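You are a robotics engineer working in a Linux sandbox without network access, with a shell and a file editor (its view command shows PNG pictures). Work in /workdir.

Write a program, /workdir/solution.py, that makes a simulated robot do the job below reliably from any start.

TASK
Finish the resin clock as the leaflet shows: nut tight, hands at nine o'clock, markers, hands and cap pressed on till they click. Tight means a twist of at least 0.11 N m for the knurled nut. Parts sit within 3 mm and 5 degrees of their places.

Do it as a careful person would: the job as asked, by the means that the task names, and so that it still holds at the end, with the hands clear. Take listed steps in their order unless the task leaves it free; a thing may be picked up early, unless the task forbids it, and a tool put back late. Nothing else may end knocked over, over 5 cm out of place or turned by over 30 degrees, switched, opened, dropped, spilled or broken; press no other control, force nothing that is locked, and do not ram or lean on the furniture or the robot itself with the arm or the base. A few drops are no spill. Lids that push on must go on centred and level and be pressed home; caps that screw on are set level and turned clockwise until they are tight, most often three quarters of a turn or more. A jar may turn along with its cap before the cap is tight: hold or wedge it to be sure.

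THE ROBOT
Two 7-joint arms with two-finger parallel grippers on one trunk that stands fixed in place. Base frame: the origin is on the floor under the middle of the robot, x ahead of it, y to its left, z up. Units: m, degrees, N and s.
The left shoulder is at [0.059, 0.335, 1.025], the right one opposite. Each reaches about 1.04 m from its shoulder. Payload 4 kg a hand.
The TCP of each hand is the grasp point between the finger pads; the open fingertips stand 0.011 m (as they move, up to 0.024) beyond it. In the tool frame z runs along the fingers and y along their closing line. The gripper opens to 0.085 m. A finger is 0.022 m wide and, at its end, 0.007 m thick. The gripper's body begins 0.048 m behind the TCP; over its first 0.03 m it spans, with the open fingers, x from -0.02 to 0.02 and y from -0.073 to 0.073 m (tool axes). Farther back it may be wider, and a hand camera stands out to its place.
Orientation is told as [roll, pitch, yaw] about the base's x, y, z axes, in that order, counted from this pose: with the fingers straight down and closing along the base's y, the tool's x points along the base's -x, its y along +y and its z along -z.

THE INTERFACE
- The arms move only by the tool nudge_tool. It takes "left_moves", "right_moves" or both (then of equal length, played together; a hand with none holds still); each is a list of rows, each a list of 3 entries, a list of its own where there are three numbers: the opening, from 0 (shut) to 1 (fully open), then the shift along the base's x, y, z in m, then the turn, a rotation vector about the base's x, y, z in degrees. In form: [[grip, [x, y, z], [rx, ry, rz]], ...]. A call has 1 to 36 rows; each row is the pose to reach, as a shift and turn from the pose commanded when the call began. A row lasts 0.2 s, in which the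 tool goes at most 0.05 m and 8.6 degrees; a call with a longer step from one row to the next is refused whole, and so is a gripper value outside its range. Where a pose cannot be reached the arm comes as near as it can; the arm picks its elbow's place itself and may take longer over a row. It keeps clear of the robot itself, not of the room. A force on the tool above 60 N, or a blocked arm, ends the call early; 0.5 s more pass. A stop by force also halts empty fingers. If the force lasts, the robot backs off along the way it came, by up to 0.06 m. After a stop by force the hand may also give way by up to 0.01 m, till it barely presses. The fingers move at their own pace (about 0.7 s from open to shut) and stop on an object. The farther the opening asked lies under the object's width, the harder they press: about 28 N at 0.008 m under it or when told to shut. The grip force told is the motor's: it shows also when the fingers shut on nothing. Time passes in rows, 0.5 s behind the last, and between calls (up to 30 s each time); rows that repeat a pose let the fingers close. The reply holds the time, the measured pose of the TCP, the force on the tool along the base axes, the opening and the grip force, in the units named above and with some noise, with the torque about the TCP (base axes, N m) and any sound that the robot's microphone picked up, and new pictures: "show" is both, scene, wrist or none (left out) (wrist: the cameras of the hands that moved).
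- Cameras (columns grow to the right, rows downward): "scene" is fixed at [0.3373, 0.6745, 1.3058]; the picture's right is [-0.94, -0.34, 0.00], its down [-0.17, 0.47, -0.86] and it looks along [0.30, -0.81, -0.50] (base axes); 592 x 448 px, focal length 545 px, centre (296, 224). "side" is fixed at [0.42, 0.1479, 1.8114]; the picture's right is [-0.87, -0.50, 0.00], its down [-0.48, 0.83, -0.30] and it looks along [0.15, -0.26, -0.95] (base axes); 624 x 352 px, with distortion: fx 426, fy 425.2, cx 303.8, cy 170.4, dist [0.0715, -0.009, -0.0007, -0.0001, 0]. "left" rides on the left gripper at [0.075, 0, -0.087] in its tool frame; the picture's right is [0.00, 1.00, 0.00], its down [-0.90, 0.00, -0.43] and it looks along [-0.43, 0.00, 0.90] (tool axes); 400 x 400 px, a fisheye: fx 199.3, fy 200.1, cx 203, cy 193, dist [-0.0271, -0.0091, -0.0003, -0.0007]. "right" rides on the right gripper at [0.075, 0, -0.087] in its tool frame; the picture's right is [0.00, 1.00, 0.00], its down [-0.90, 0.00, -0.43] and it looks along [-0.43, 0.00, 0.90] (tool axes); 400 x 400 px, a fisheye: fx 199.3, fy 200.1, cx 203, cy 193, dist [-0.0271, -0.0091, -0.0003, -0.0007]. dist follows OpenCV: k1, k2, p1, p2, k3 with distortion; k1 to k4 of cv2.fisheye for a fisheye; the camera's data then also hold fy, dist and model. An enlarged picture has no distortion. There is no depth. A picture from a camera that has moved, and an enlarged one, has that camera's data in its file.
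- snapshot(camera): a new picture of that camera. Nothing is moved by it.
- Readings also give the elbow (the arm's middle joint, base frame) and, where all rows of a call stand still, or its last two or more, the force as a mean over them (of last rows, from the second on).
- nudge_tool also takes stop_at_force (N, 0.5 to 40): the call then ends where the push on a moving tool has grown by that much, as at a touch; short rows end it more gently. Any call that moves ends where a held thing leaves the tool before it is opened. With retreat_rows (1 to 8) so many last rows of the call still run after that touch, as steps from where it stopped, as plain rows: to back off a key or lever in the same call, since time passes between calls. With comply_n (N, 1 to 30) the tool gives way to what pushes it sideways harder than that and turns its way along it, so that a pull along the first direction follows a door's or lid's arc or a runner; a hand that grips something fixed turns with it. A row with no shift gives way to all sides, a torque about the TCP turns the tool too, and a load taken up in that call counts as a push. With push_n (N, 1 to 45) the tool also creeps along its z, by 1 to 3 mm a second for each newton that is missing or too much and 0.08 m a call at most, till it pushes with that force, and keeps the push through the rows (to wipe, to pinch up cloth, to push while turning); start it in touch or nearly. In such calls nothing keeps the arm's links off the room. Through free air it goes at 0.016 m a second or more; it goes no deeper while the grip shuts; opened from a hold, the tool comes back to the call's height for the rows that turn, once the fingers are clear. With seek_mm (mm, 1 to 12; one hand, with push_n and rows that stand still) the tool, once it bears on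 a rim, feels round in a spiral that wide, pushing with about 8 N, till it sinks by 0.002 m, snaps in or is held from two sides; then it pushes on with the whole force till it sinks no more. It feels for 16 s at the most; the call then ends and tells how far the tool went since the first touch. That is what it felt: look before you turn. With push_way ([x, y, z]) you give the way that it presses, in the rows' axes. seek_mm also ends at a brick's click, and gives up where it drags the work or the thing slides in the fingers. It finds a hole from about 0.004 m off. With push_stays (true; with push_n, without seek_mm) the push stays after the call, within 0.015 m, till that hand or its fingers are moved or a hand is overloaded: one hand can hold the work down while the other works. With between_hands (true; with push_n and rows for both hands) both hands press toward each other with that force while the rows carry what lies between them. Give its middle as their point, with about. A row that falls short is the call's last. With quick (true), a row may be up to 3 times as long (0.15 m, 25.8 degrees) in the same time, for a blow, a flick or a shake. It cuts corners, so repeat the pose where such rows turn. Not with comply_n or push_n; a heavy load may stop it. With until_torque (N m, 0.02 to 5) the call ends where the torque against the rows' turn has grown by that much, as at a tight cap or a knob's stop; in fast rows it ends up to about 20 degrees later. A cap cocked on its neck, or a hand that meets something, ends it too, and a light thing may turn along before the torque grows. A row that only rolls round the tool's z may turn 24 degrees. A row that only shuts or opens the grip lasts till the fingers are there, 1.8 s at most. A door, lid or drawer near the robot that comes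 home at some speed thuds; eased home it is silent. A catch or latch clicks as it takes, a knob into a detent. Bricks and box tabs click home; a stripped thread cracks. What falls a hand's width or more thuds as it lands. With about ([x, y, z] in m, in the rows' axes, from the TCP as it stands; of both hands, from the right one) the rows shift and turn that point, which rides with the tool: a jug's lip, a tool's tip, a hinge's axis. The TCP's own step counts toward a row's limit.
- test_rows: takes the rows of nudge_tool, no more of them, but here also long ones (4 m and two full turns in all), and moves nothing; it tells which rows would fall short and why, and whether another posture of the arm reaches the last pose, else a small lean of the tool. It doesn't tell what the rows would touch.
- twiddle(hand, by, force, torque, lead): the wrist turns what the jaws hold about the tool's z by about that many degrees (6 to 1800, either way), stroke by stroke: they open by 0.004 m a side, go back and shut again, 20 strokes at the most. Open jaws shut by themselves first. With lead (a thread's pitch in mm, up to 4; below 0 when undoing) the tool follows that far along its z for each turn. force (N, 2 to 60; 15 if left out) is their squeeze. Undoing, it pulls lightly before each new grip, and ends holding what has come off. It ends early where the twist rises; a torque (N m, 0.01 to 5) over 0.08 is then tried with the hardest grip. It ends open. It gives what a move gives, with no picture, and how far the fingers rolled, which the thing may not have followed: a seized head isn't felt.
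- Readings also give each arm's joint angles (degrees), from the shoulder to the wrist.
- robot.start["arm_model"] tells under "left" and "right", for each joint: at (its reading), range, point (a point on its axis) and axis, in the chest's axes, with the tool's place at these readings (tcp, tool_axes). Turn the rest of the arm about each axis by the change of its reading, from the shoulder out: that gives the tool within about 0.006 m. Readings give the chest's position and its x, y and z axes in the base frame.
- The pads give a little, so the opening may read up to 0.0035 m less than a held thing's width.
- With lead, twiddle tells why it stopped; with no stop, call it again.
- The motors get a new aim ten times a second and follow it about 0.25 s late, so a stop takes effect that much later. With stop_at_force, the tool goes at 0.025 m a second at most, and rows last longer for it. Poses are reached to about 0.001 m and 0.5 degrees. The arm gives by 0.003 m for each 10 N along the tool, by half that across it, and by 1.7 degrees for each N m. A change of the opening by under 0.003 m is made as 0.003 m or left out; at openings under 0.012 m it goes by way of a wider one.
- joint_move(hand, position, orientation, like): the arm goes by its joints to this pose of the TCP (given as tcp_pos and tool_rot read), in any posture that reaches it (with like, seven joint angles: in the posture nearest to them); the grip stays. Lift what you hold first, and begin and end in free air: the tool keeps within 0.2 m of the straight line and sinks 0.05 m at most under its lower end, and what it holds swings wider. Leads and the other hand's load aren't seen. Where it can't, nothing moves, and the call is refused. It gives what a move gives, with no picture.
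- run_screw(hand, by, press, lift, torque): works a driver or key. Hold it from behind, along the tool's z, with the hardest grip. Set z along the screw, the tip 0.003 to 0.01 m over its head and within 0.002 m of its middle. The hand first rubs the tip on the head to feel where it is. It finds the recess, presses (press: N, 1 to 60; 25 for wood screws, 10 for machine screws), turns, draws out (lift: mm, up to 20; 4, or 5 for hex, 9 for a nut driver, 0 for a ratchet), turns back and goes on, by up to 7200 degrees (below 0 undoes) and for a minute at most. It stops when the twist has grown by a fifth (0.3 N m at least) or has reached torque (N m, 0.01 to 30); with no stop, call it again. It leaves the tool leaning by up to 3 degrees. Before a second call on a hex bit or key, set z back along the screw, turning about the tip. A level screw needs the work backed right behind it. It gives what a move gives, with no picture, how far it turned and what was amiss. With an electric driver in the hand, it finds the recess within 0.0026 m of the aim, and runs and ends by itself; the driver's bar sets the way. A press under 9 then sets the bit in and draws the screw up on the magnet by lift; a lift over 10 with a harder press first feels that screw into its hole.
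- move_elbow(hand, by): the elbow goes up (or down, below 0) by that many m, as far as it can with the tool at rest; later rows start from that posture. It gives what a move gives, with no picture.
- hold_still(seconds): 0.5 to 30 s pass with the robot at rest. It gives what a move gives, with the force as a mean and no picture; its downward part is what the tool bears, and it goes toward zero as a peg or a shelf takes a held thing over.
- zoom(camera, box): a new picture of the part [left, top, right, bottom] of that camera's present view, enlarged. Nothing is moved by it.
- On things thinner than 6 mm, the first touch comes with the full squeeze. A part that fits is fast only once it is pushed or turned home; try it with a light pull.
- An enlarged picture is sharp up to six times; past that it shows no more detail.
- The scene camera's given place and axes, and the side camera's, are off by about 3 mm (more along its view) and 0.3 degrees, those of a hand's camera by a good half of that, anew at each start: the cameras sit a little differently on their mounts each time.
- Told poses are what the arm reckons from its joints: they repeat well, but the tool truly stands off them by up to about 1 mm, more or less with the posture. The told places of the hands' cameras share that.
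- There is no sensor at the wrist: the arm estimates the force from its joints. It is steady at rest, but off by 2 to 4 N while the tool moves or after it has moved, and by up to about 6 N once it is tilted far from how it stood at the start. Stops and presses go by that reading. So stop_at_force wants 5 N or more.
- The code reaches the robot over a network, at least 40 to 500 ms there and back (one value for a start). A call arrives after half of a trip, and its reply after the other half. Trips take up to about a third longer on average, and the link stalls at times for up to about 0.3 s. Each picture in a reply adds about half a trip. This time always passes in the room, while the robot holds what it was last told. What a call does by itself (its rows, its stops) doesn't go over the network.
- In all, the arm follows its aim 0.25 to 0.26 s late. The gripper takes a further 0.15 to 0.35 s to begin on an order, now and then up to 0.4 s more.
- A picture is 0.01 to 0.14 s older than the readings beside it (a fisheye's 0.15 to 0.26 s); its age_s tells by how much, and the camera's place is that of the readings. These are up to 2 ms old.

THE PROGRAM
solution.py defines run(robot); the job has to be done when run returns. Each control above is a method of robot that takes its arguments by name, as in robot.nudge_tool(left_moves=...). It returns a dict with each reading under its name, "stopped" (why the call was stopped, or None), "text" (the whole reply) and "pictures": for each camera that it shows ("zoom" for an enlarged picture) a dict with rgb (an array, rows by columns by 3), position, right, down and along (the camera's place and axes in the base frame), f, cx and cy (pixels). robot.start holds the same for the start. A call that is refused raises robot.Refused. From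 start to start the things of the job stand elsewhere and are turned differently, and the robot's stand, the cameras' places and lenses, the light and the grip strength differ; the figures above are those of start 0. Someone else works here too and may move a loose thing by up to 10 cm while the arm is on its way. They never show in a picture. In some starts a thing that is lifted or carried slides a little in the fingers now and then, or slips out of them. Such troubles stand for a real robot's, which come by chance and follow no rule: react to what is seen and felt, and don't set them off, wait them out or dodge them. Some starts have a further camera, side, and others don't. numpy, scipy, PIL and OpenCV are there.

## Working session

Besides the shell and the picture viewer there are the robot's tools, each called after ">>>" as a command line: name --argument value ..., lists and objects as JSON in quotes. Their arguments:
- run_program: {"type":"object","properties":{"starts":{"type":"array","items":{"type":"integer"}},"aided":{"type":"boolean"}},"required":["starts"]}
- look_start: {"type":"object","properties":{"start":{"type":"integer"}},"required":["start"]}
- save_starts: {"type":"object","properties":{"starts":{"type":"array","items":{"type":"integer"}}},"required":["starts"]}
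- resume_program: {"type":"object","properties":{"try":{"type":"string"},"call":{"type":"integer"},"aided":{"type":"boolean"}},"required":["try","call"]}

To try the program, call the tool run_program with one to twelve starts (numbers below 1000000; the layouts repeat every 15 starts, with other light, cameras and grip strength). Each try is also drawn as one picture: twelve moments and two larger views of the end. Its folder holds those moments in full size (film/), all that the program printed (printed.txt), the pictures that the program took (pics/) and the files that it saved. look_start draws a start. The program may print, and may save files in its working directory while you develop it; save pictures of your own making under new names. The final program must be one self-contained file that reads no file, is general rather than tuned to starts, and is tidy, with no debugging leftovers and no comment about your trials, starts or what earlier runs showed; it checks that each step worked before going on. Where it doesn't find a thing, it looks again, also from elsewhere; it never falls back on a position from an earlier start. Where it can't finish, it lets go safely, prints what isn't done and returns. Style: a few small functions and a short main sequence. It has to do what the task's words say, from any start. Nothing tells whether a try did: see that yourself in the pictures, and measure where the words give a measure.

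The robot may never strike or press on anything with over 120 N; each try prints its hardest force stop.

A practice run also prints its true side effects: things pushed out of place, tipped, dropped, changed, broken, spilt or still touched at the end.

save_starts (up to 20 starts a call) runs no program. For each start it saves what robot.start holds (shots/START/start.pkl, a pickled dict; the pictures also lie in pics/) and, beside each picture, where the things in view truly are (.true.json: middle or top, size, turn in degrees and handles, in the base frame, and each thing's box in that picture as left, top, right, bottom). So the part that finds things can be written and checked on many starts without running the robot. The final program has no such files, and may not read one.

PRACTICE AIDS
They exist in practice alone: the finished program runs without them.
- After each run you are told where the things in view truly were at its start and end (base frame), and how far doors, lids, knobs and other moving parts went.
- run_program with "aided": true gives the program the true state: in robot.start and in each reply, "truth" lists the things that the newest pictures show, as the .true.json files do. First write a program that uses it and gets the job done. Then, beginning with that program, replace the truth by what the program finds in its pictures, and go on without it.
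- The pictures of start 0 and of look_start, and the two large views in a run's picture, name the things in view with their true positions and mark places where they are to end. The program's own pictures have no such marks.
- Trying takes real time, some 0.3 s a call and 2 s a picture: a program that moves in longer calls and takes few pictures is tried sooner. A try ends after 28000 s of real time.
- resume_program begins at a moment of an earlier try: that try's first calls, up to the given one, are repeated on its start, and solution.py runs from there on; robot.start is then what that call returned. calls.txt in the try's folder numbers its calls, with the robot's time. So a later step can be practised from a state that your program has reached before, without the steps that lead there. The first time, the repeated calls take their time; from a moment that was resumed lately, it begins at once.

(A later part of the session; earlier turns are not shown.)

```bash
cd /workdir && wc -l src/*.py dev/*.py && cat build.sh && cat src/a_base.py
```

```text
  245 src/a_base.py
  179 src/b_vision.py
  190 src/c_find.py
  178 src/d_bench.py
  107 src/e_plan.py
  206 src/f_skills.py
  151 src/g_run.py
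   47 dev/cal.py
   38 dev/cal2.py
   49 dev/cal3.py
   16 dev/cal4.py
   10 dev/cal5.py
   94 dev/debug.py
   36 dev/e.py
   90 dev/fit0.py
    8 dev/lay.py
   87 dev/lib0.py
   22 dev/m.py
   11 dev/show.py
   37 dev/t.py
   31 dev/u2.py
   30 dev/util.py
   40 dev/x.py
 1902 total
#!/bin/sh
# ./build.sh -> final; ./build.sh d [extra] -> with debug layer
cd /workdir
if [ "$1" = d ]; then cat src/*.py dev/debug.py $2 > solution.py; else cat src/*.py > solution.py; fi
python3 -m py_compile solution.py && wc -l solution.py
"""Assembles the resin clock in the order of its leaflet, guided by the hand cameras and by touch."""
from collections import namedtuple
from itertools import chain, product

import cv2
import numpy as np
from scipy.spatial.transform import Rotation

MM = 1e-3
UP = np.array([0.0, 0.0, 1.0])
BENCH = 0.74                # rough height of the table; the true one follows from the dial
FULL_OPENING = 85 * MM
HALF_PAD = 11 * MM
CAMERA_PLACE = np.array([75.05, 0.0, -87.3]) * MM
CAMERA_AXES = np.array([[0, 1, 0], [-0.9027, 0, -0.4302], [-0.4302, 0, 0.9027]]).T


class Setback(Exception):
    """A step did not work out and may be tried again; the message says why."""


class Unfinished(Exception):
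    """The job cannot go on; the message says why."""


# ---------------------------------------------------------------- geometry

def unit(vector):
    return np.asarray(vector, float) / np.linalg.norm(vector)


def turn(axis, degrees):
    return Rotation.from_rotvec(unit(axis) * degrees, degrees=True).as_matrix()


def swing(start, end):
    """The shortest rotation that takes one direction into another."""
    axis = np.cross(start, end)
    return turn(axis, angle(start, end)) if np.linalg.norm(axis) > 1e-9 else np.eye(3)


def angle(a, b):
    return np.degrees(np.arccos(np.clip(unit(a) @ unit(b), -1, 1)))


def bearing(vector):
    return np.degrees(np.arctan2(vector[1], vector[0]))


def heading(degrees):
    return np.array([np.cos(np.radians(degrees)), np.sin(np.radians(degrees)), 0.0])


def wrap(degrees):
    return (degrees + 180) % 360 - 180


def at_height(point, height):
    return np.array([point[0], point[1], height])


def distance(a, b):
    """Distance on the level."""
    return np.linalg.norm((np.asarray(a) - b)[..., :2], axis=-1)


def attitude(facing, lean):
    """Tool axes with the camera on the side `facing` and the fingers leaning towards that side."""
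    return turn(UP, facing) @ turn([0, 1, 0], -lean) @ np.diag([1.0, -1.0, -1.0])


def tip_length(opening):
    """How far the fingertips stand beyond the TCP."""
    return np.interp(opening / MM, [20, 35, 50, 70, 85], [24, 22.9, 20.73, 16.1, 10.88]) * MM


def project(view, points):
    local = (points - view['position']) @ np.array([view['right'], view['down'], view['along']]).T
    flat = local[..., :2] / local[..., 2:]
    if view.get('model') == 'fisheye':
        radius = np.linalg.norm(flat, axis=-1, keepdims=True) + 1e-9
        theta = np.arctan(radius)
        flat = flat / radius * theta * np.polyval([*view['dist'][::-1], 1], theta ** 2)
    return flat * [view['f'], view.get('fy', view['f'])] + [view['cx'], view['cy']]


# ---------------------------------------------------------------- one arm

class Arm:
    """Moves one arm to absolute poses and takes pictures with its camera."""

    def __init__(self, robot, name):
        self.robot, self.name, self.reading = robot, name, robot.start
        self.side = 1 if name == 'left' else -1
        model = robot.start['arm_model'][name]
        joints = np.array(model['point'])
        self.shoulder = robot.start['chest position'] + joints[1] @ robot.start['chest axes']
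        self.span = np.linalg.norm(joints[3] - joints[1]) + np.linalg.norm(joints[5] - joints[3])
        self.hand_length = np.linalg.norm(joints[5] - model['tcp'])
        self.roll_sense = np.sign(np.dot(model['axis'][6], model['tool_axes'][2]))
        self.lens = robot.start['pictures'][name]
        self.opening = FULL_OPENING
        self.cruise = BENCH + 0.2       # lowest height of the TCP on its way between places
        self.mount_error = np.zeros(3)
        self.camera_offsets = []
        self.load = None                # the held part, in tool axes
        self.clicked = False

    @property
    def pos(self):
        return np.array(self.reading[self.name + '_tcp_pos'])

    @property
    def rot(self):
        told = Rotation.from_euler('xyz', self.reading[self.name + '_tool_rot'], degrees=True)
        return told.as_matrix() @ np.diag([-1.0, 1.0, -1.0])

    @property
    def width(self):
        return self.reading[self.name + '_grip_width']

    @property
    def held(self):
        return self.load.moved(self.pos, self.rot)

    @held.setter
    def held(self, part):
        self.load = part.moved(-self.pos @ self.rot, self.rot.T)

    def outward(self, point):
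        return bearing(point - self.shoulder)

    def twist(self, pos, rot):
        """Bearing of the camera's side, counted so that the wrist never passes its stop."""
        facing = bearing(swing(rot[:, 2], -UP) @ rot[:, 0])
        return self.outward(pos) + wrap(facing - self.outward(pos))

    def reaches(self, pos, rot):
        wrist = pos - self.hand_length * rot[:, 2]
        return (np.linalg.norm(wrist - self.shoulder) < self.span - 12 * MM
                and abs(self.twist(pos, rot) - self.outward(pos)) < 140)

    def least_lean(self, point, start):
        """The smallest outward lean, from `start` on, with which the TCP gets to the point."""
        return next((lean for lean in range(start, 50) if self.reaches(point, attitude(self.outward(point), lean))), 50)

    def call(self, control, **arguments):
        reply = control(**arguments)
        self.clicked |= any(line.startswith('heard') and ('snap' in line or 'click' in line)
                            for line in reply['text'].splitlines())
        if self.name + '_tcp_pos' in reply:
            self.reading = reply
        return reply

    def play(self, rows, **options):
        """Sends rows of (shift, turn); returns why they were stopped, or None."""
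        grip = float(np.clip(self.opening / FULL_OPENING, 0, 1))
        moves = [[grip, [float(v) for v in shift], [float(v) for v in spin]] for shift, spin in rows]
        return self.call(self.robot.nudge_tool, **{self.name + '_moves': moves}, **options)['stopped']

    def glide(self, pos, rot, step, **options):
        """Goes in a straight line to the pose; returns why it was stopped, or None."""
        pos0, rot0 = self.pos, self.rot
        twist0, twist1 = self.twist(pos0, rot0), self.twist(pos, rot)
        turning = angle(rot0[:, 2], rot[:, 2]) * 1.2 + abs(twist1 - twist0)
        count = int(max(np.linalg.norm(pos - pos0) / step, turning / 7.5)) + 1
        path = [(pos0 + s * (pos - pos0),
                 swing(-UP, rot0[:, 2] * (1 - s) + rot[:, 2] * s) @ attitude(twist0 + s * (twist1 - twist0), 0))
                for s in np.arange(1, count + 1) / count]
        for first in range(0, count, 22):
            rows = [(p - pos0, Rotation.from_matrix(r @ rot0.T).as_rotvec(degrees=True))
                    for p, r in path[first:first + 22]]
            stopped = self.play(rows + rows[-1:] * 2, **options)
            if stopped:
                return stopped
            pos0, rot0 = path[first:first + 22][-1]
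        return None

    def move(self, pos, rot=None):
        stopped = self.glide(pos, self.rot if rot is None else rot, 40 * MM)
        if stopped:
            raise Setback(stopped)

    def rise(self):
        if self.pos[2] < self.cruise - 4 * MM:
            self.move(at_height(self.pos, self.cruise))

    def travel(self, pos, rot):
        """Goes to the pose over the top of everything on the bench."""
        self.rise()
        self.move(at_height(pos, max(pos[2], self.cruise)), rot)
        if pos[2] < self.cruise:
            self.move(pos, rot)

    def park(self):
        rest = self.shoulder + [0.39, 0.085 * self.side, 0.025]
        if np.linalg.norm(self.pos - rest) > 20 * MM:
            self.travel(rest, attitude(0, 0))

    def feel(self, pos, force=7):
        """Goes slowly towards the place until it touches something."""
        self.glide(pos, self.rot, 2.5 * MM, stop_at_force=force)

    def push(self, force):
        self.play([(np.zeros(3), np.zeros(3))] * 4, push_n=force, push_way=[0, 0, -1])

    def grip(self, opening):
        self.opening = opening
        self.play([(np.zeros(3), np.zeros(3))])

    def release(self):
        self.load = None
        self.grip(max(self.width + 8 * MM, 14 * MM))

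    def unwind(self):
        """Rolls the last joint to the middle of its range."""
        roll = -self.roll_sense * self.reading[self.name + '_joint angles'][6]
        self.play([(np.zeros(3), self.rot[:, 2] * roll * min(s, 1)) for s in np.arange(1, 12) / 9])

    def look(self, point, radius):
        """An enlarged picture of the surroundings of a point, with the camera's corrected place."""
        axes = self.rot @ CAMERA_AXES
        eye = self.pos + self.rot @ CAMERA_PLACE
        camera = dict(self.lens, position=eye, right=axes[:, 0], down=axes[:, 1], along=axes[:, 2])
        half = max(24, np.arctan(radius / np.linalg.norm(point - eye)) * camera['f'])
        size = np.array(camera['rgb'].shape[1::-1])
        middle = np.clip(project(camera, point), half, size - half)
        box = np.clip([middle - half, middle + half], 0, size).round().astype(int)
        view = dict(self.call(self.robot.zoom, camera=self.name, box=box.ravel().tolist())['pictures']['zoom'])
        axes = np.array([view['right'], view['down'], view['along']]).T
        rot = Rotation.from_matrix(axes @ CAMERA_AXES.T).as_matrix()
        self.camera_offsets.append(self.pos + rot @ CAMERA_PLACE - view['position'])
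        told = view['position'] + np.median(self.camera_offsets, axis=0)
        view.update(position=told + rot @ self.mount_error, tcp=told - rot @ CAMERA_PLACE, rot=rot)
        return view

    def perch(self, eye):
        """Brings the camera to `eye`, looking about straight down."""
        tried = (attitude(self.outward(eye), lean) for lean in range(16, 50, 4))
        rot = next((rot for rot in tried if self.reaches(eye - rot @ CAMERA_PLACE, rot)), attitude(self.outward(eye), 50))
        self.travel(eye - rot @ CAMERA_PLACE, rot)

    def look_from(self, offset, point, radius):
        self.perch(point + offset)
        return self.look(point, radius)
```

```bash
cd /workdir && cat src/b_vision.py src/c_find.py
```

```text
# ---------------------------------------------------------------- shapes of the kit, in mm

# cylinders: (radius, bottom, top, rounding); rims: (x, y, z, radius, facing); blade: half of a flat outline
Shape = namedtuple('Shape', 'cylinders rims blade colour', defaults=((), (), None))
HOLES = {hour: (*(108 * heading(-30 * hour))[:2], 0, 3 if hour % 3 else 4, 1) for hour in range(1, 13)}
SHAPES = {
    'brass marker': Shape([(10, 0, 12, 2), (4, -8, 0, 0)], colour='brass'),
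    'white marker': Shape([(7, 0, 11, 2), (2.8, -7.7, 0, 0)], colour='white'),
    'centre disc': Shape([(21, 0, 5, 0.5)], [(0, 0, 5, 4.5, 1)], colour='white'),
    'washer': Shape([(12.5, 0, 2, 0.3)], [(0, 0, 2, 4.7, 1)]),
    'nut': Shape([(10.2, 0, 8, 0.5)], [(0, 0, 8, 4.5, 1), (0, 0, 0, 4.5, -1)], colour='brass'),
    'hour hand': Shape([(9, 0, 7, 0.5)], [(0, 0, 7, 2.9, 1)], [(-21.5, 7), (0, 7), (53, 5.5), (65.5, 0)], 'red'),
    'minute hand': Shape([(9, 0, 7, 0.5)], [(0, 0, 7, 2, 1)], [(-21, 5), (0, 5), (83, 4.2), (95.5, 0)], 'red'),
    'cap': Shape([(7.5, 0, 12, 5)], colour='brass'),
    'dial': Shape([], [(0, 0, 0, 130, 1), *HOLES.values()]),
    'board': Shape([], [], [(-165, 400), (165, 400), (165, 0)]),
    'rack': Shape([], [], [(-95, 12), (95, 12), (95, 0)]),
}
SHAFT = [(4, 0, 13.5, 0), (2.7, 15.5, 23, 0.8), (1.8, 23, 30.5, 0.6), (1.2, 30.5, 35.5, 0.6)]
BLADE_THICKNESS = 2.5


def arc(radius, start, end):
    count = int(np.clip((end - start) * radius, 2, 120))
    turns = start + (np.arange(count) + 0.5) * (end - start) / count
    return np.c_[np.cos(turns), np.sin(turns), 0 * turns]


def outline(shape, pos, rot, eye):
    """Points on the edges that are seen from `eye`, and their outward normals across the line of sight."""
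    eye = rot.T @ (eye - pos) / MM
    azimuth, away = np.arctan2(eye[1], eye[0]), np.hypot(eye[0], eye[1])
    points, normals = [], []

    def add(line, tangent, outside, rounding=0):
        normal = np.cross(tangent, eye - line)
        normal *= np.sign(np.sum(normal * outside, 1, keepdims=True)) / np.linalg.norm(normal, axis=1, keepdims=True)
        points.append(line + rounding * normal)
        normals.append(normal)

    for radius, bottom, top, rounding in shape.cylinders:
        graze = np.arccos(min(1, radius / away))
        for level, blunt, facing in ((top, rounding, 1), (bottom, 0, -1)):
            far_side = (eye[2] - level) * facing > 0
            ring = arc(radius, *azimuth + np.array([graze, 2 * np.pi - graze] if far_side else [-graze, graze]))
            add(ring * (radius - blunt) + UP * (level - facing * blunt), np.cross(UP, ring), ring + facing * UP, blunt)
        count = round((top - rounding - bottom) * away / np.linalg.norm(eye))
        for flank in (azimuth + graze, azimuth - graze) if count else ():
            out = heading(np.degrees(flank))
            add(radius * out + np.outer(bottom + (np.arange(count) + 0.5) * (top - rounding - bottom) / count, UP), UP, out)
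    for *middle, radius, facing in shape.rims:
        if (eye[2] - middle[2]) * facing > 0.2 * away:
            ring = arc(radius, 0, 2 * np.pi)
            add(middle + ring * radius, np.cross(UP, ring), ring)
    corners = np.array([(x, y, 0) for x, y in shape.blade] + [(x, -y, 0) for x, y in shape.blade[-2::-1]])
    for start, end in zip(corners, np.roll(corners, -1, 0)):
        out = np.cross(UP, end - start)
        line = np.linspace(start, end, int(np.linalg.norm(end - start) / 2) + 2)[1:-1]
        add(line + UP * BLADE_THICKNESS * (bool(shape.cylinders) and out @ (eye - start) < 0), end - start, out)

    points, normals = np.vstack(points), np.vstack(normals)
    sight = (eye - points) / np.linalg.norm(eye - points, axis=1, keepdims=True)
    rays = (points + 0.2 * normals)[:, None] + sight[:, None] * np.arange(0.4, 30, 0.7)[:, None]
    spread, level = np.hypot(rays[..., 0], rays[..., 1]), rays[..., 2]
    seen = np.ones(len(points), bool)
    for radius, bottom, top, rounding in shape.cylinders:
        seen &= ~((spread < radius - 0.3 * rounding) & (level > bottom) & (level < top - 0.5 * rounding)).any(1)
    return pos + points[seen] @ rot.T * MM, normals[seen] @ rot.T


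# ---------------------------------------------------------------- matching shapes to pictures

def sample(image, pixels, border=cv2.BORDER_REPLICATE):
    return cv2.remap(image, pixels.astype(np.float32), None, cv2.INTER_LINEAR, borderMode=border)


def tones(view):
    """Log brightness, warmth and greenness; their steps do not depend on the exposure."""
    if 'tones' not in view:
        red, green, blue = cv2.split(np.log(cv2.GaussianBlur(view['rgb'].astype(np.float32), (0, 0), 1) + 20))
        view['tones'] = np.dstack([(red + green + blue) / 3, 1.5 * (red - blue), 1.5 * green - 0.75 * (red + blue)])
    return view['tones']


def edge_maps(view, blur):
    """How clearly an edge runs through each pixel, for eight directions."""
    if ('edges', blur) not in view:
        smooth = cv2.GaussianBlur(tones(view), (0, 0), blur)
        across, down = np.gradient(smooth, axis=(1, 0))
        slopes = np.array([np.linalg.norm(across * np.cos(a) + down * np.sin(a), axis=2) * blur
                           for a in np.arange(8) * np.pi / 8])
        sharp = np.maximum(slopes - np.roll(slopes, 4, 0), 0)
        view['edges', blur] = np.pad(sharp / (sharp + 0.025), ((0, 0), (1, 1), (1, 1)))
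    return view['edges', blur]


def search(shape, views, pos, rot, span, step, frame=np.eye(3)):
    """Slides the shape over a grid along the frame's x and y; returns the best edge support (0 to 1) and its place."""
    ticks = np.arange(-round(span / step), round(span / step) + 1) * step
    shifts = np.stack(np.meshgrid(ticks, ticks, [0.0]), -1).reshape(-1, 3) @ frame.T
    support = 0
    for view in views:
        points, normals = outline(shape, pos, rot, view['position'])
        towards = project(view, points + normals * step) - project(view, points)
        maps = edge_maps(view, max(1, round(0.5 * np.median(np.linalg.norm(towards, axis=1)))))
        direction = np.round(np.arctan2(towards[:, 1], towards[:, 0]) * 8 / np.pi).astype(int) % 8
        pixels = np.clip(project(view, points + shifts[:, None]) + 1.5, 0, np.array(maps.shape[:0:-1]) - 1).astype(int)
        support += maps[direction, pixels[..., 1], pixels[..., 0]].mean(1) / len(views)
    return support.max(), pos + shifts[support.argmax()]


def edge_offsets(view, points, normals, reach):
    """Distance along each normal to the clearest edge within reach, and a weight for it."""
    steps = np.linspace(-reach, reach, 41)
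    pixels = project(view, points[:, None] + normals[:, None] * steps[:, None])
    profile = sample(tones(view), pixels)
    pitch = np.linalg.norm(pixels[:, -1] - pixels[:, 0], axis=1, keepdims=True) / 40
    slope, steps = np.linalg.norm(profile[:, 2:] - profile[:, :-2], axis=2) / (2 * pitch), steps[1:-1]
    best = (slope * np.exp(-(steps / reach) ** 2)).argmax(1)[:, None]
    peak = np.take_along_axis(slope, best, 1)
    mass = np.maximum(slope - 0.6 * peak, 0) * (abs(np.arange(39) - best) * pitch < 3)
    inside = ((pixels[:, 20] > 2) & (pixels[:, 20] < np.array(view['rgb'].shape[1::-1]) - 3)).all(1)
    return mass @ steps / (mass.sum(1) + 1e-9), inside * peak[:, 0] ** 2 / (peak[:, 0] ** 2 + 0.02 ** 2)


def solve(slopes, offsets, weights, reach, stiffness, drift):
    """Least squares that disregards stray edges and is drawn back to the first guess."""
    change = np.zeros(slopes.shape[1])
    for _ in range(4):
        weighted = slopes.T * weights / (1 + ((offsets - slopes @ change) / (0.25 * reach)) ** 2)
        change = np.linalg.solve(weighted @ slopes + stiffness, weighted @ offsets - stiffness @ drift)
    return change


def refine(shape, views, pos, rot, leeway, reaches=(1.5, 1, 1, 0.7, 0.7), frame=np.eye(3)):
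    """Fits the pose to the edges. Leeway: mm along and degrees about the frame's axes. Returns (match, pos, rot)."""
    root = np.kron(np.eye(2), frame) * 0.3 * MM / np.r_[np.array(leeway[:3]) * MM, np.radians(leeway[3:])]
    stiffness = root @ root.T
    drift = np.zeros(6)
    for reach in np.array(reaches) * MM:
        place, axes, rows = pos + drift[:3], Rotation.from_rotvec(drift[3:]).as_matrix() @ rot, []
        for view in views:
            points, normals = outline(shape, place, axes, view['position'])
            rows.append(np.c_[(normals, np.cross(points - place, normals), *edge_offsets(view, points, normals, reach))])
        slopes, offsets, weights = np.split(np.vstack(rows), [6, 7], 1)
        change = solve(slopes, offsets[:, 0], weights[:, 0], reach, stiffness, drift)
        drift += change
    match = np.mean(weights[:, 0] * np.exp(-((offsets[:, 0] - slopes @ change) / (0.35 * MM)) ** 2))
    return match, pos + drift[:3], Rotation.from_rotvec(drift[3:]).as_matrix() @ rot


def finger_outline(view, opening):
    """Edges of the two pads as this hand's camera sees them: points and normals."""
    lines = []
    for side in (1, -1):
        y, tip = side * opening / 2 / MM, tip_length(opening) / MM
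        lines += [([x, y, tip], [1, 0, 0]) for x in np.arange(-7.5, 6.5)]
        lines += [([-11.55, y, tip - back], [0, 0, 1]) for back in np.arange(4, 12)]
        lines += [([9.95, y + side * out, tip - 1.7], [0, 1, 0]) for out in np.arange(0.7, 6, 0.35)]
    points, tangents = np.array(lines).transpose(1, 0, 2) @ view['rot'].T
    points = view['tcp'] + points * MM
    normals = np.cross(tangents, view['position'] - points)
    return points, normals / np.linalg.norm(normals, axis=1, keepdims=True)


def mount_error(pictures):
    """The camera's offset on its mount, from (view, opening) pairs that show the fingertips."""
    error = np.zeros(3)
    for reach in np.array([5, 4, 3, 1.5, 0.7, 0.5]) * MM:
        rows = []
        for view, opening in pictures:
            view = dict(view, position=view['position'] + view['rot'] @ error, tones=tones(view))
            points, normals = finger_outline(view, opening)
            rows.append(np.c_[(-normals @ view['rot'], *edge_offsets(view, points, normals, reach))])
        slopes, offsets, weights = np.split(np.vstack(rows), [3, 4], 1)
        error += solve(slopes, offsets[:, 0], weights[:, 0], reach, np.eye(3) * 1e-3, error)
    return error


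# ---------------------------------------------------------------- finding things in pictures

TABLE, STAND, RACK, DIAL = -12 * MM, 8 * MM, 12 * MM, 22 * MM   # levels above the board
LEAST_MATCH = 0.25


class Part:
    """A loose part: its kind, the middle of its seating face and its axes."""

    def __init__(self, kind, pos, rot, match=0.0):
        self.kind, self.pos, self.rot, self.match = kind, pos, rot, match
        self.shape = SHAPES[kind]
        self.radius, _, self.height = np.array(self.shape.cylinders[0][:3]) * MM

    @property
    def axis(self):
        return self.rot[:, 2]

    @property
    def middle(self):
        return self.pos + self.axis * self.height / 2

    @property
    def upright(self):
        return self.axis[2] > 0.9

    def moved(self, shift, rot):
        return Part(self.kind, shift + rot @ self.pos, rot @ self.rot, self.match)

    def skin(self):
        """Points on its surface."""
        rings = [arc(r, 0, 2 * np.pi)[::2] * r + UP * z for r, bottom, top, _ in self.shape.cylinders
                 for z in (bottom, (bottom + top) / 2, top)]
        for side in (1, -1) if self.shape.blade else ():
            lengths, widths = np.array(self.shape.blade).T
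            along = np.arange(lengths[0], lengths[-1], 2)
            rings.append(np.c_[along, side * np.interp(along, lengths, widths), 0 * along + BLADE_THICKNESS])
        return self.pos + np.vstack(rings) @ self.rot.T * MM


def level_grid(middle, span, step):
    ticks = np.arange(-span, span, step)
    return middle + np.stack(np.meshgrid(ticks, ticks, [0.0], indexing='ij'), -1)[:, :, 0]


def from_above(view, grid):
    """The picture's tones laid flat on the grid, and where the picture covers it."""
    pixels = project(view, grid)
    covered = ((pixels > 1) & (pixels < np.array(view['rgb'].shape[1::-1]) - 2)).all(-1)
    return sample(tones(view), pixels), covered & ((grid - view['position']) @ view['along'] > 0)


def sea_middle(views):
    """The middle of the dial's blue paint, taken from the first picture that shows it."""
    grid = level_grid(np.array([0.7, 0, BENCH - TABLE + DIAL]), 0.6, 4 * MM)
    for view in views:
        flat, covered = from_above(view, grid)
        flat -= np.median(flat[covered], 0)
        sea = covered & (flat[..., 1] < -0.9)
        cover = cv2.blur(sea.astype(np.float32), (45, 45))
        if cover.max() > 0.3:
            densest = grid[np.unravel_index(cover.argmax(), cover.shape)]
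            return grid[sea & (np.linalg.norm(grid - densest, axis=2) < 0.16)].mean(0)
    return None


def fit_dial(views, sea):
    """The dial's middle and axes, with x towards twelve, which lies in the sea."""
    rim = Shape([], SHAPES['dial'].rims[:1])
    found = [search(rim, views, sea + UP * rise, np.eye(3), 80 * MM, 4 * MM) for rise in np.arange(-40, 41, 8) * MM]
    pos = max(found, key=lambda hit: hit[0])[1]
    pos = refine(rim, views, pos, np.eye(3), (9, 9, 9, 0.01, 0.01, 0.01), (5, 4, 3, 2))[1]
    grid = level_grid(pos, 0.13, 2 * MM)
    face = np.linalg.norm(grid - pos, axis=2) < 0.125
    blue = sum(from_above(view, grid)[0][face, 1] < -0.3 for view in views)
    turns = [turn(UP, bearing(blue @ (grid[face] - pos)) + extra) for extra in np.arange(-40, 40, 0.6)]
    holes = Shape([], list(HOLES.values()))
    rot = max(turns, key=lambda axes: search(holes, views, pos, axes, 2 * MM, 1 * MM)[0])
    return refine(SHAPES['dial'], views, pos, rot, (9, 9, 9, 0.01, 0.01, 2), (2, 1.5, 1))


def find_racks(views, grid, on_board):
    """Poses of the long black bars on the board."""
    votes, seen = np.zeros(grid.shape[:2]), np.zeros(grid.shape[:2])
    for view in views:
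        flat, covered = from_above(view, grid)
        covered &= on_board & (distance(grid, view['position']) < 0.17)
        if covered.any():
            wood = np.percentile(flat[covered], 70, axis=0)
            votes += covered & (flat[..., 0] < wood[0] - 0.4) & (flat[..., 1] < wood[1] - 0.4) & (flat[..., 1] > -0.5)
            seen += covered
    dark = cv2.morphologyEx((votes > 0.5 * seen).astype(np.uint8), cv2.MORPH_CLOSE, np.ones((5, 5)))
    count, labels = cv2.connectedComponents(dark)
    racks = []
    for points in (grid[labels == label] for label in range(1, count)):
        spread, axes = np.linalg.eigh(np.cov(points.T)) if len(points) > 400 else (np.zeros(3), None)
        if spread[2] > 0.04 ** 2 > 16 * spread[1]:
            rot = turn(UP, bearing(axes[:, 2]))
            pos = search(SHAPES['rack'], views, points.mean(0), rot, 20 * MM, 1 * MM)[1]
            racks.append(refine(SHAPES['rack'], views, pos, rot, (3, 3, 0.1, 0.01, 0.01, 3), (3, 2, 1.5, 1))[1:])
    return racks


def blobs(view, middle, span):
    """Small patches that are whiter, more golden or redder than their surroundings: (strength, colour, place)."""
    grid = level_grid(middle, span + 40 * MM, MM)
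    flat, covered = from_above(view, grid)
    bright, warm, green = cv2.split(cv2.medianBlur(flat, 5))
    inside = (abs(grid - middle).max(2) < span) & (cv2.erode(covered.astype(np.uint8), np.ones((15, 15))) > 0)
    found = []
    for colour, tone, length in (('white', bright - 0.35 * warm - 0.2 * green, 55), ('brass', 0.6 * (warm + green), 35),
                                 ('red', -0.6 * green, 0)):
        ground = np.full_like(tone, -9 if length else 0.1)
        for direction in range(0, 180, 10) if length else ():
            ends = np.round(length // 2 * (1 + np.outer([1, -1], heading(direction)[:2]))).astype(int)
            line = cv2.line(np.zeros((length, length), np.uint8), *map(tuple, ends), 1)
            line |= line[::-1, ::-1]
            ground = np.maximum(ground, cv2.morphologyEx(tone, cv2.MORPH_OPEN, line))
        strength = cv2.GaussianBlur(cv2.medianBlur(np.maximum(tone - ground, 0), 5), (0, 0), 4)
        peaks = (strength == cv2.dilate(strength, np.ones((15, 15)))) & (strength > 0.03) & inside
        found += [(level, colour, place) for level, place in zip(strength[peaks], grid[peaks])]
    return found


def resting_poses(kind):
    """The ways in which a part can rest: (axes, height of its seating face above the ground)."""
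    radius, _, height, _ = SHAPES[kind].cylinders[0]
    poses = [(np.eye(3), -SHAPES[kind].cylinders[-1][1] * MM)]
    if 'marker' in kind:
        poses.append((turn([1, 0, 0], 180), height * MM))
    if 'marker' in kind or kind == 'nut':
        poses += [(turn(UP, way) @ turn([0, 1, 0], 90), radius * MM) for way in range(0, 180 if kind == 'nut' else 360, 15)]
    return poses


def guesses(kind, place, levels):
    """Poses to try for a part whose middle is near `place`; levels are the grounds there, by name."""
    poses = [(rot, level + rise) for rot, rise in resting_poses(kind) for level in levels.values()]
    if 'marker' in kind:
        poses += [(np.eye(3), levels[name] + rise) for name, rise in (('rack', 0), ('dial', 4 * MM)) if name in levels]
    elif kind in ('centre disc', 'washer') and 'board' in levels:
        poses.append((np.eye(3), levels['board'] + STAND))
    half = SHAPES[kind].cylinders[0][2] / 2 * MM
    return [(np.r_[(place - rot[:, 2] * half)[:2], height], rot) for rot, height in poses]


def hand_guesses(kind, views, place, levels):
    """Poses to try for a clock hand, from the red patch at `place`."""
    grid = level_grid(place, 0.11, MM)
    red = np.mean([from_above(view, grid)[0][..., 2] < -0.25 for view in views], 0) > 0.4
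    labels = cv2.connectedComponents(red.astype(np.uint8))[1]
    if not red.any():
        return []
    points = grid[labels == labels[red][np.linalg.norm(grid[red] - place, axis=1).argmin()]]
    along = bearing(np.linalg.eigh(np.cov(points.T) + 1e-9 * np.eye(3))[1][:, 2]) if len(points) > 50 else 0
    shift = (SHAPES[kind].blade[0][0] + SHAPES[kind].blade[-1][0]) * 0.4 * MM
    return [(np.r_[(points.mean(0) - heading(way) * shift)[:2], level + rise], turn(UP, way))
            for way in (along, along + 180) for level in levels.values() for rise in (0, STAND)]


def has_colour(part, views):
    """Whether the part's middle shows the colour of its kind."""
    ring = part.middle + arc(4, 0, 2 * np.pi) * part.radius * 0.7
    warmth = np.median([sample(tones(view), project(view, ring[None]))[0, :, 1] for view in views])
    return {'white': warmth < 0.8, 'brass': warmth > 0.6}.get(part.shape.colour, True)


def identify(views, place, kinds, levels, span=9 * MM):
    """The part of one of these kinds that explains the pictures best, or None."""
    fits = []
    for kind in kinds:
        shape = SHAPES[kind]
        tried = hand_guesses(kind, views, place, levels) if shape.blade else guesses(kind, place, levels)
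        found = [(*search(shape, views, pos, rot, span + shape.cylinders[0][0] * MM / 3, MM), rot) for pos, rot in tried]
        for _, pos, rot in sorted(found, key=lambda hit: -hit[0])[:4]:
            spin = 8 if shape.blade or abs(rot[2, 2]) < 0.5 else 0.01
            match, pos, rot = refine(shape, views, pos, rot, (3, 3, 1, 1, 1, spin))
            fits.append(Part(kind, pos, rot, match))
    return max((part for part in fits if part.match > LEAST_MATCH and has_colour(part, views)),
               key=lambda part: part.match, default=None)


def relocate(part, views, span, leeway, frame=np.eye(3)):
    """The part as these pictures show it, near its expected pose; None if it is not there."""
    pos = search(part.shape, views, part.pos, part.rot, span, 0.7 * MM, frame)[1]
    match, pos, rot = refine(part.shape, views, pos, part.rot, leeway, frame=frame)
    found = Part(part.kind, pos, rot, match)
    return found if match > LEAST_MATCH and has_colour(found, views) else None
```

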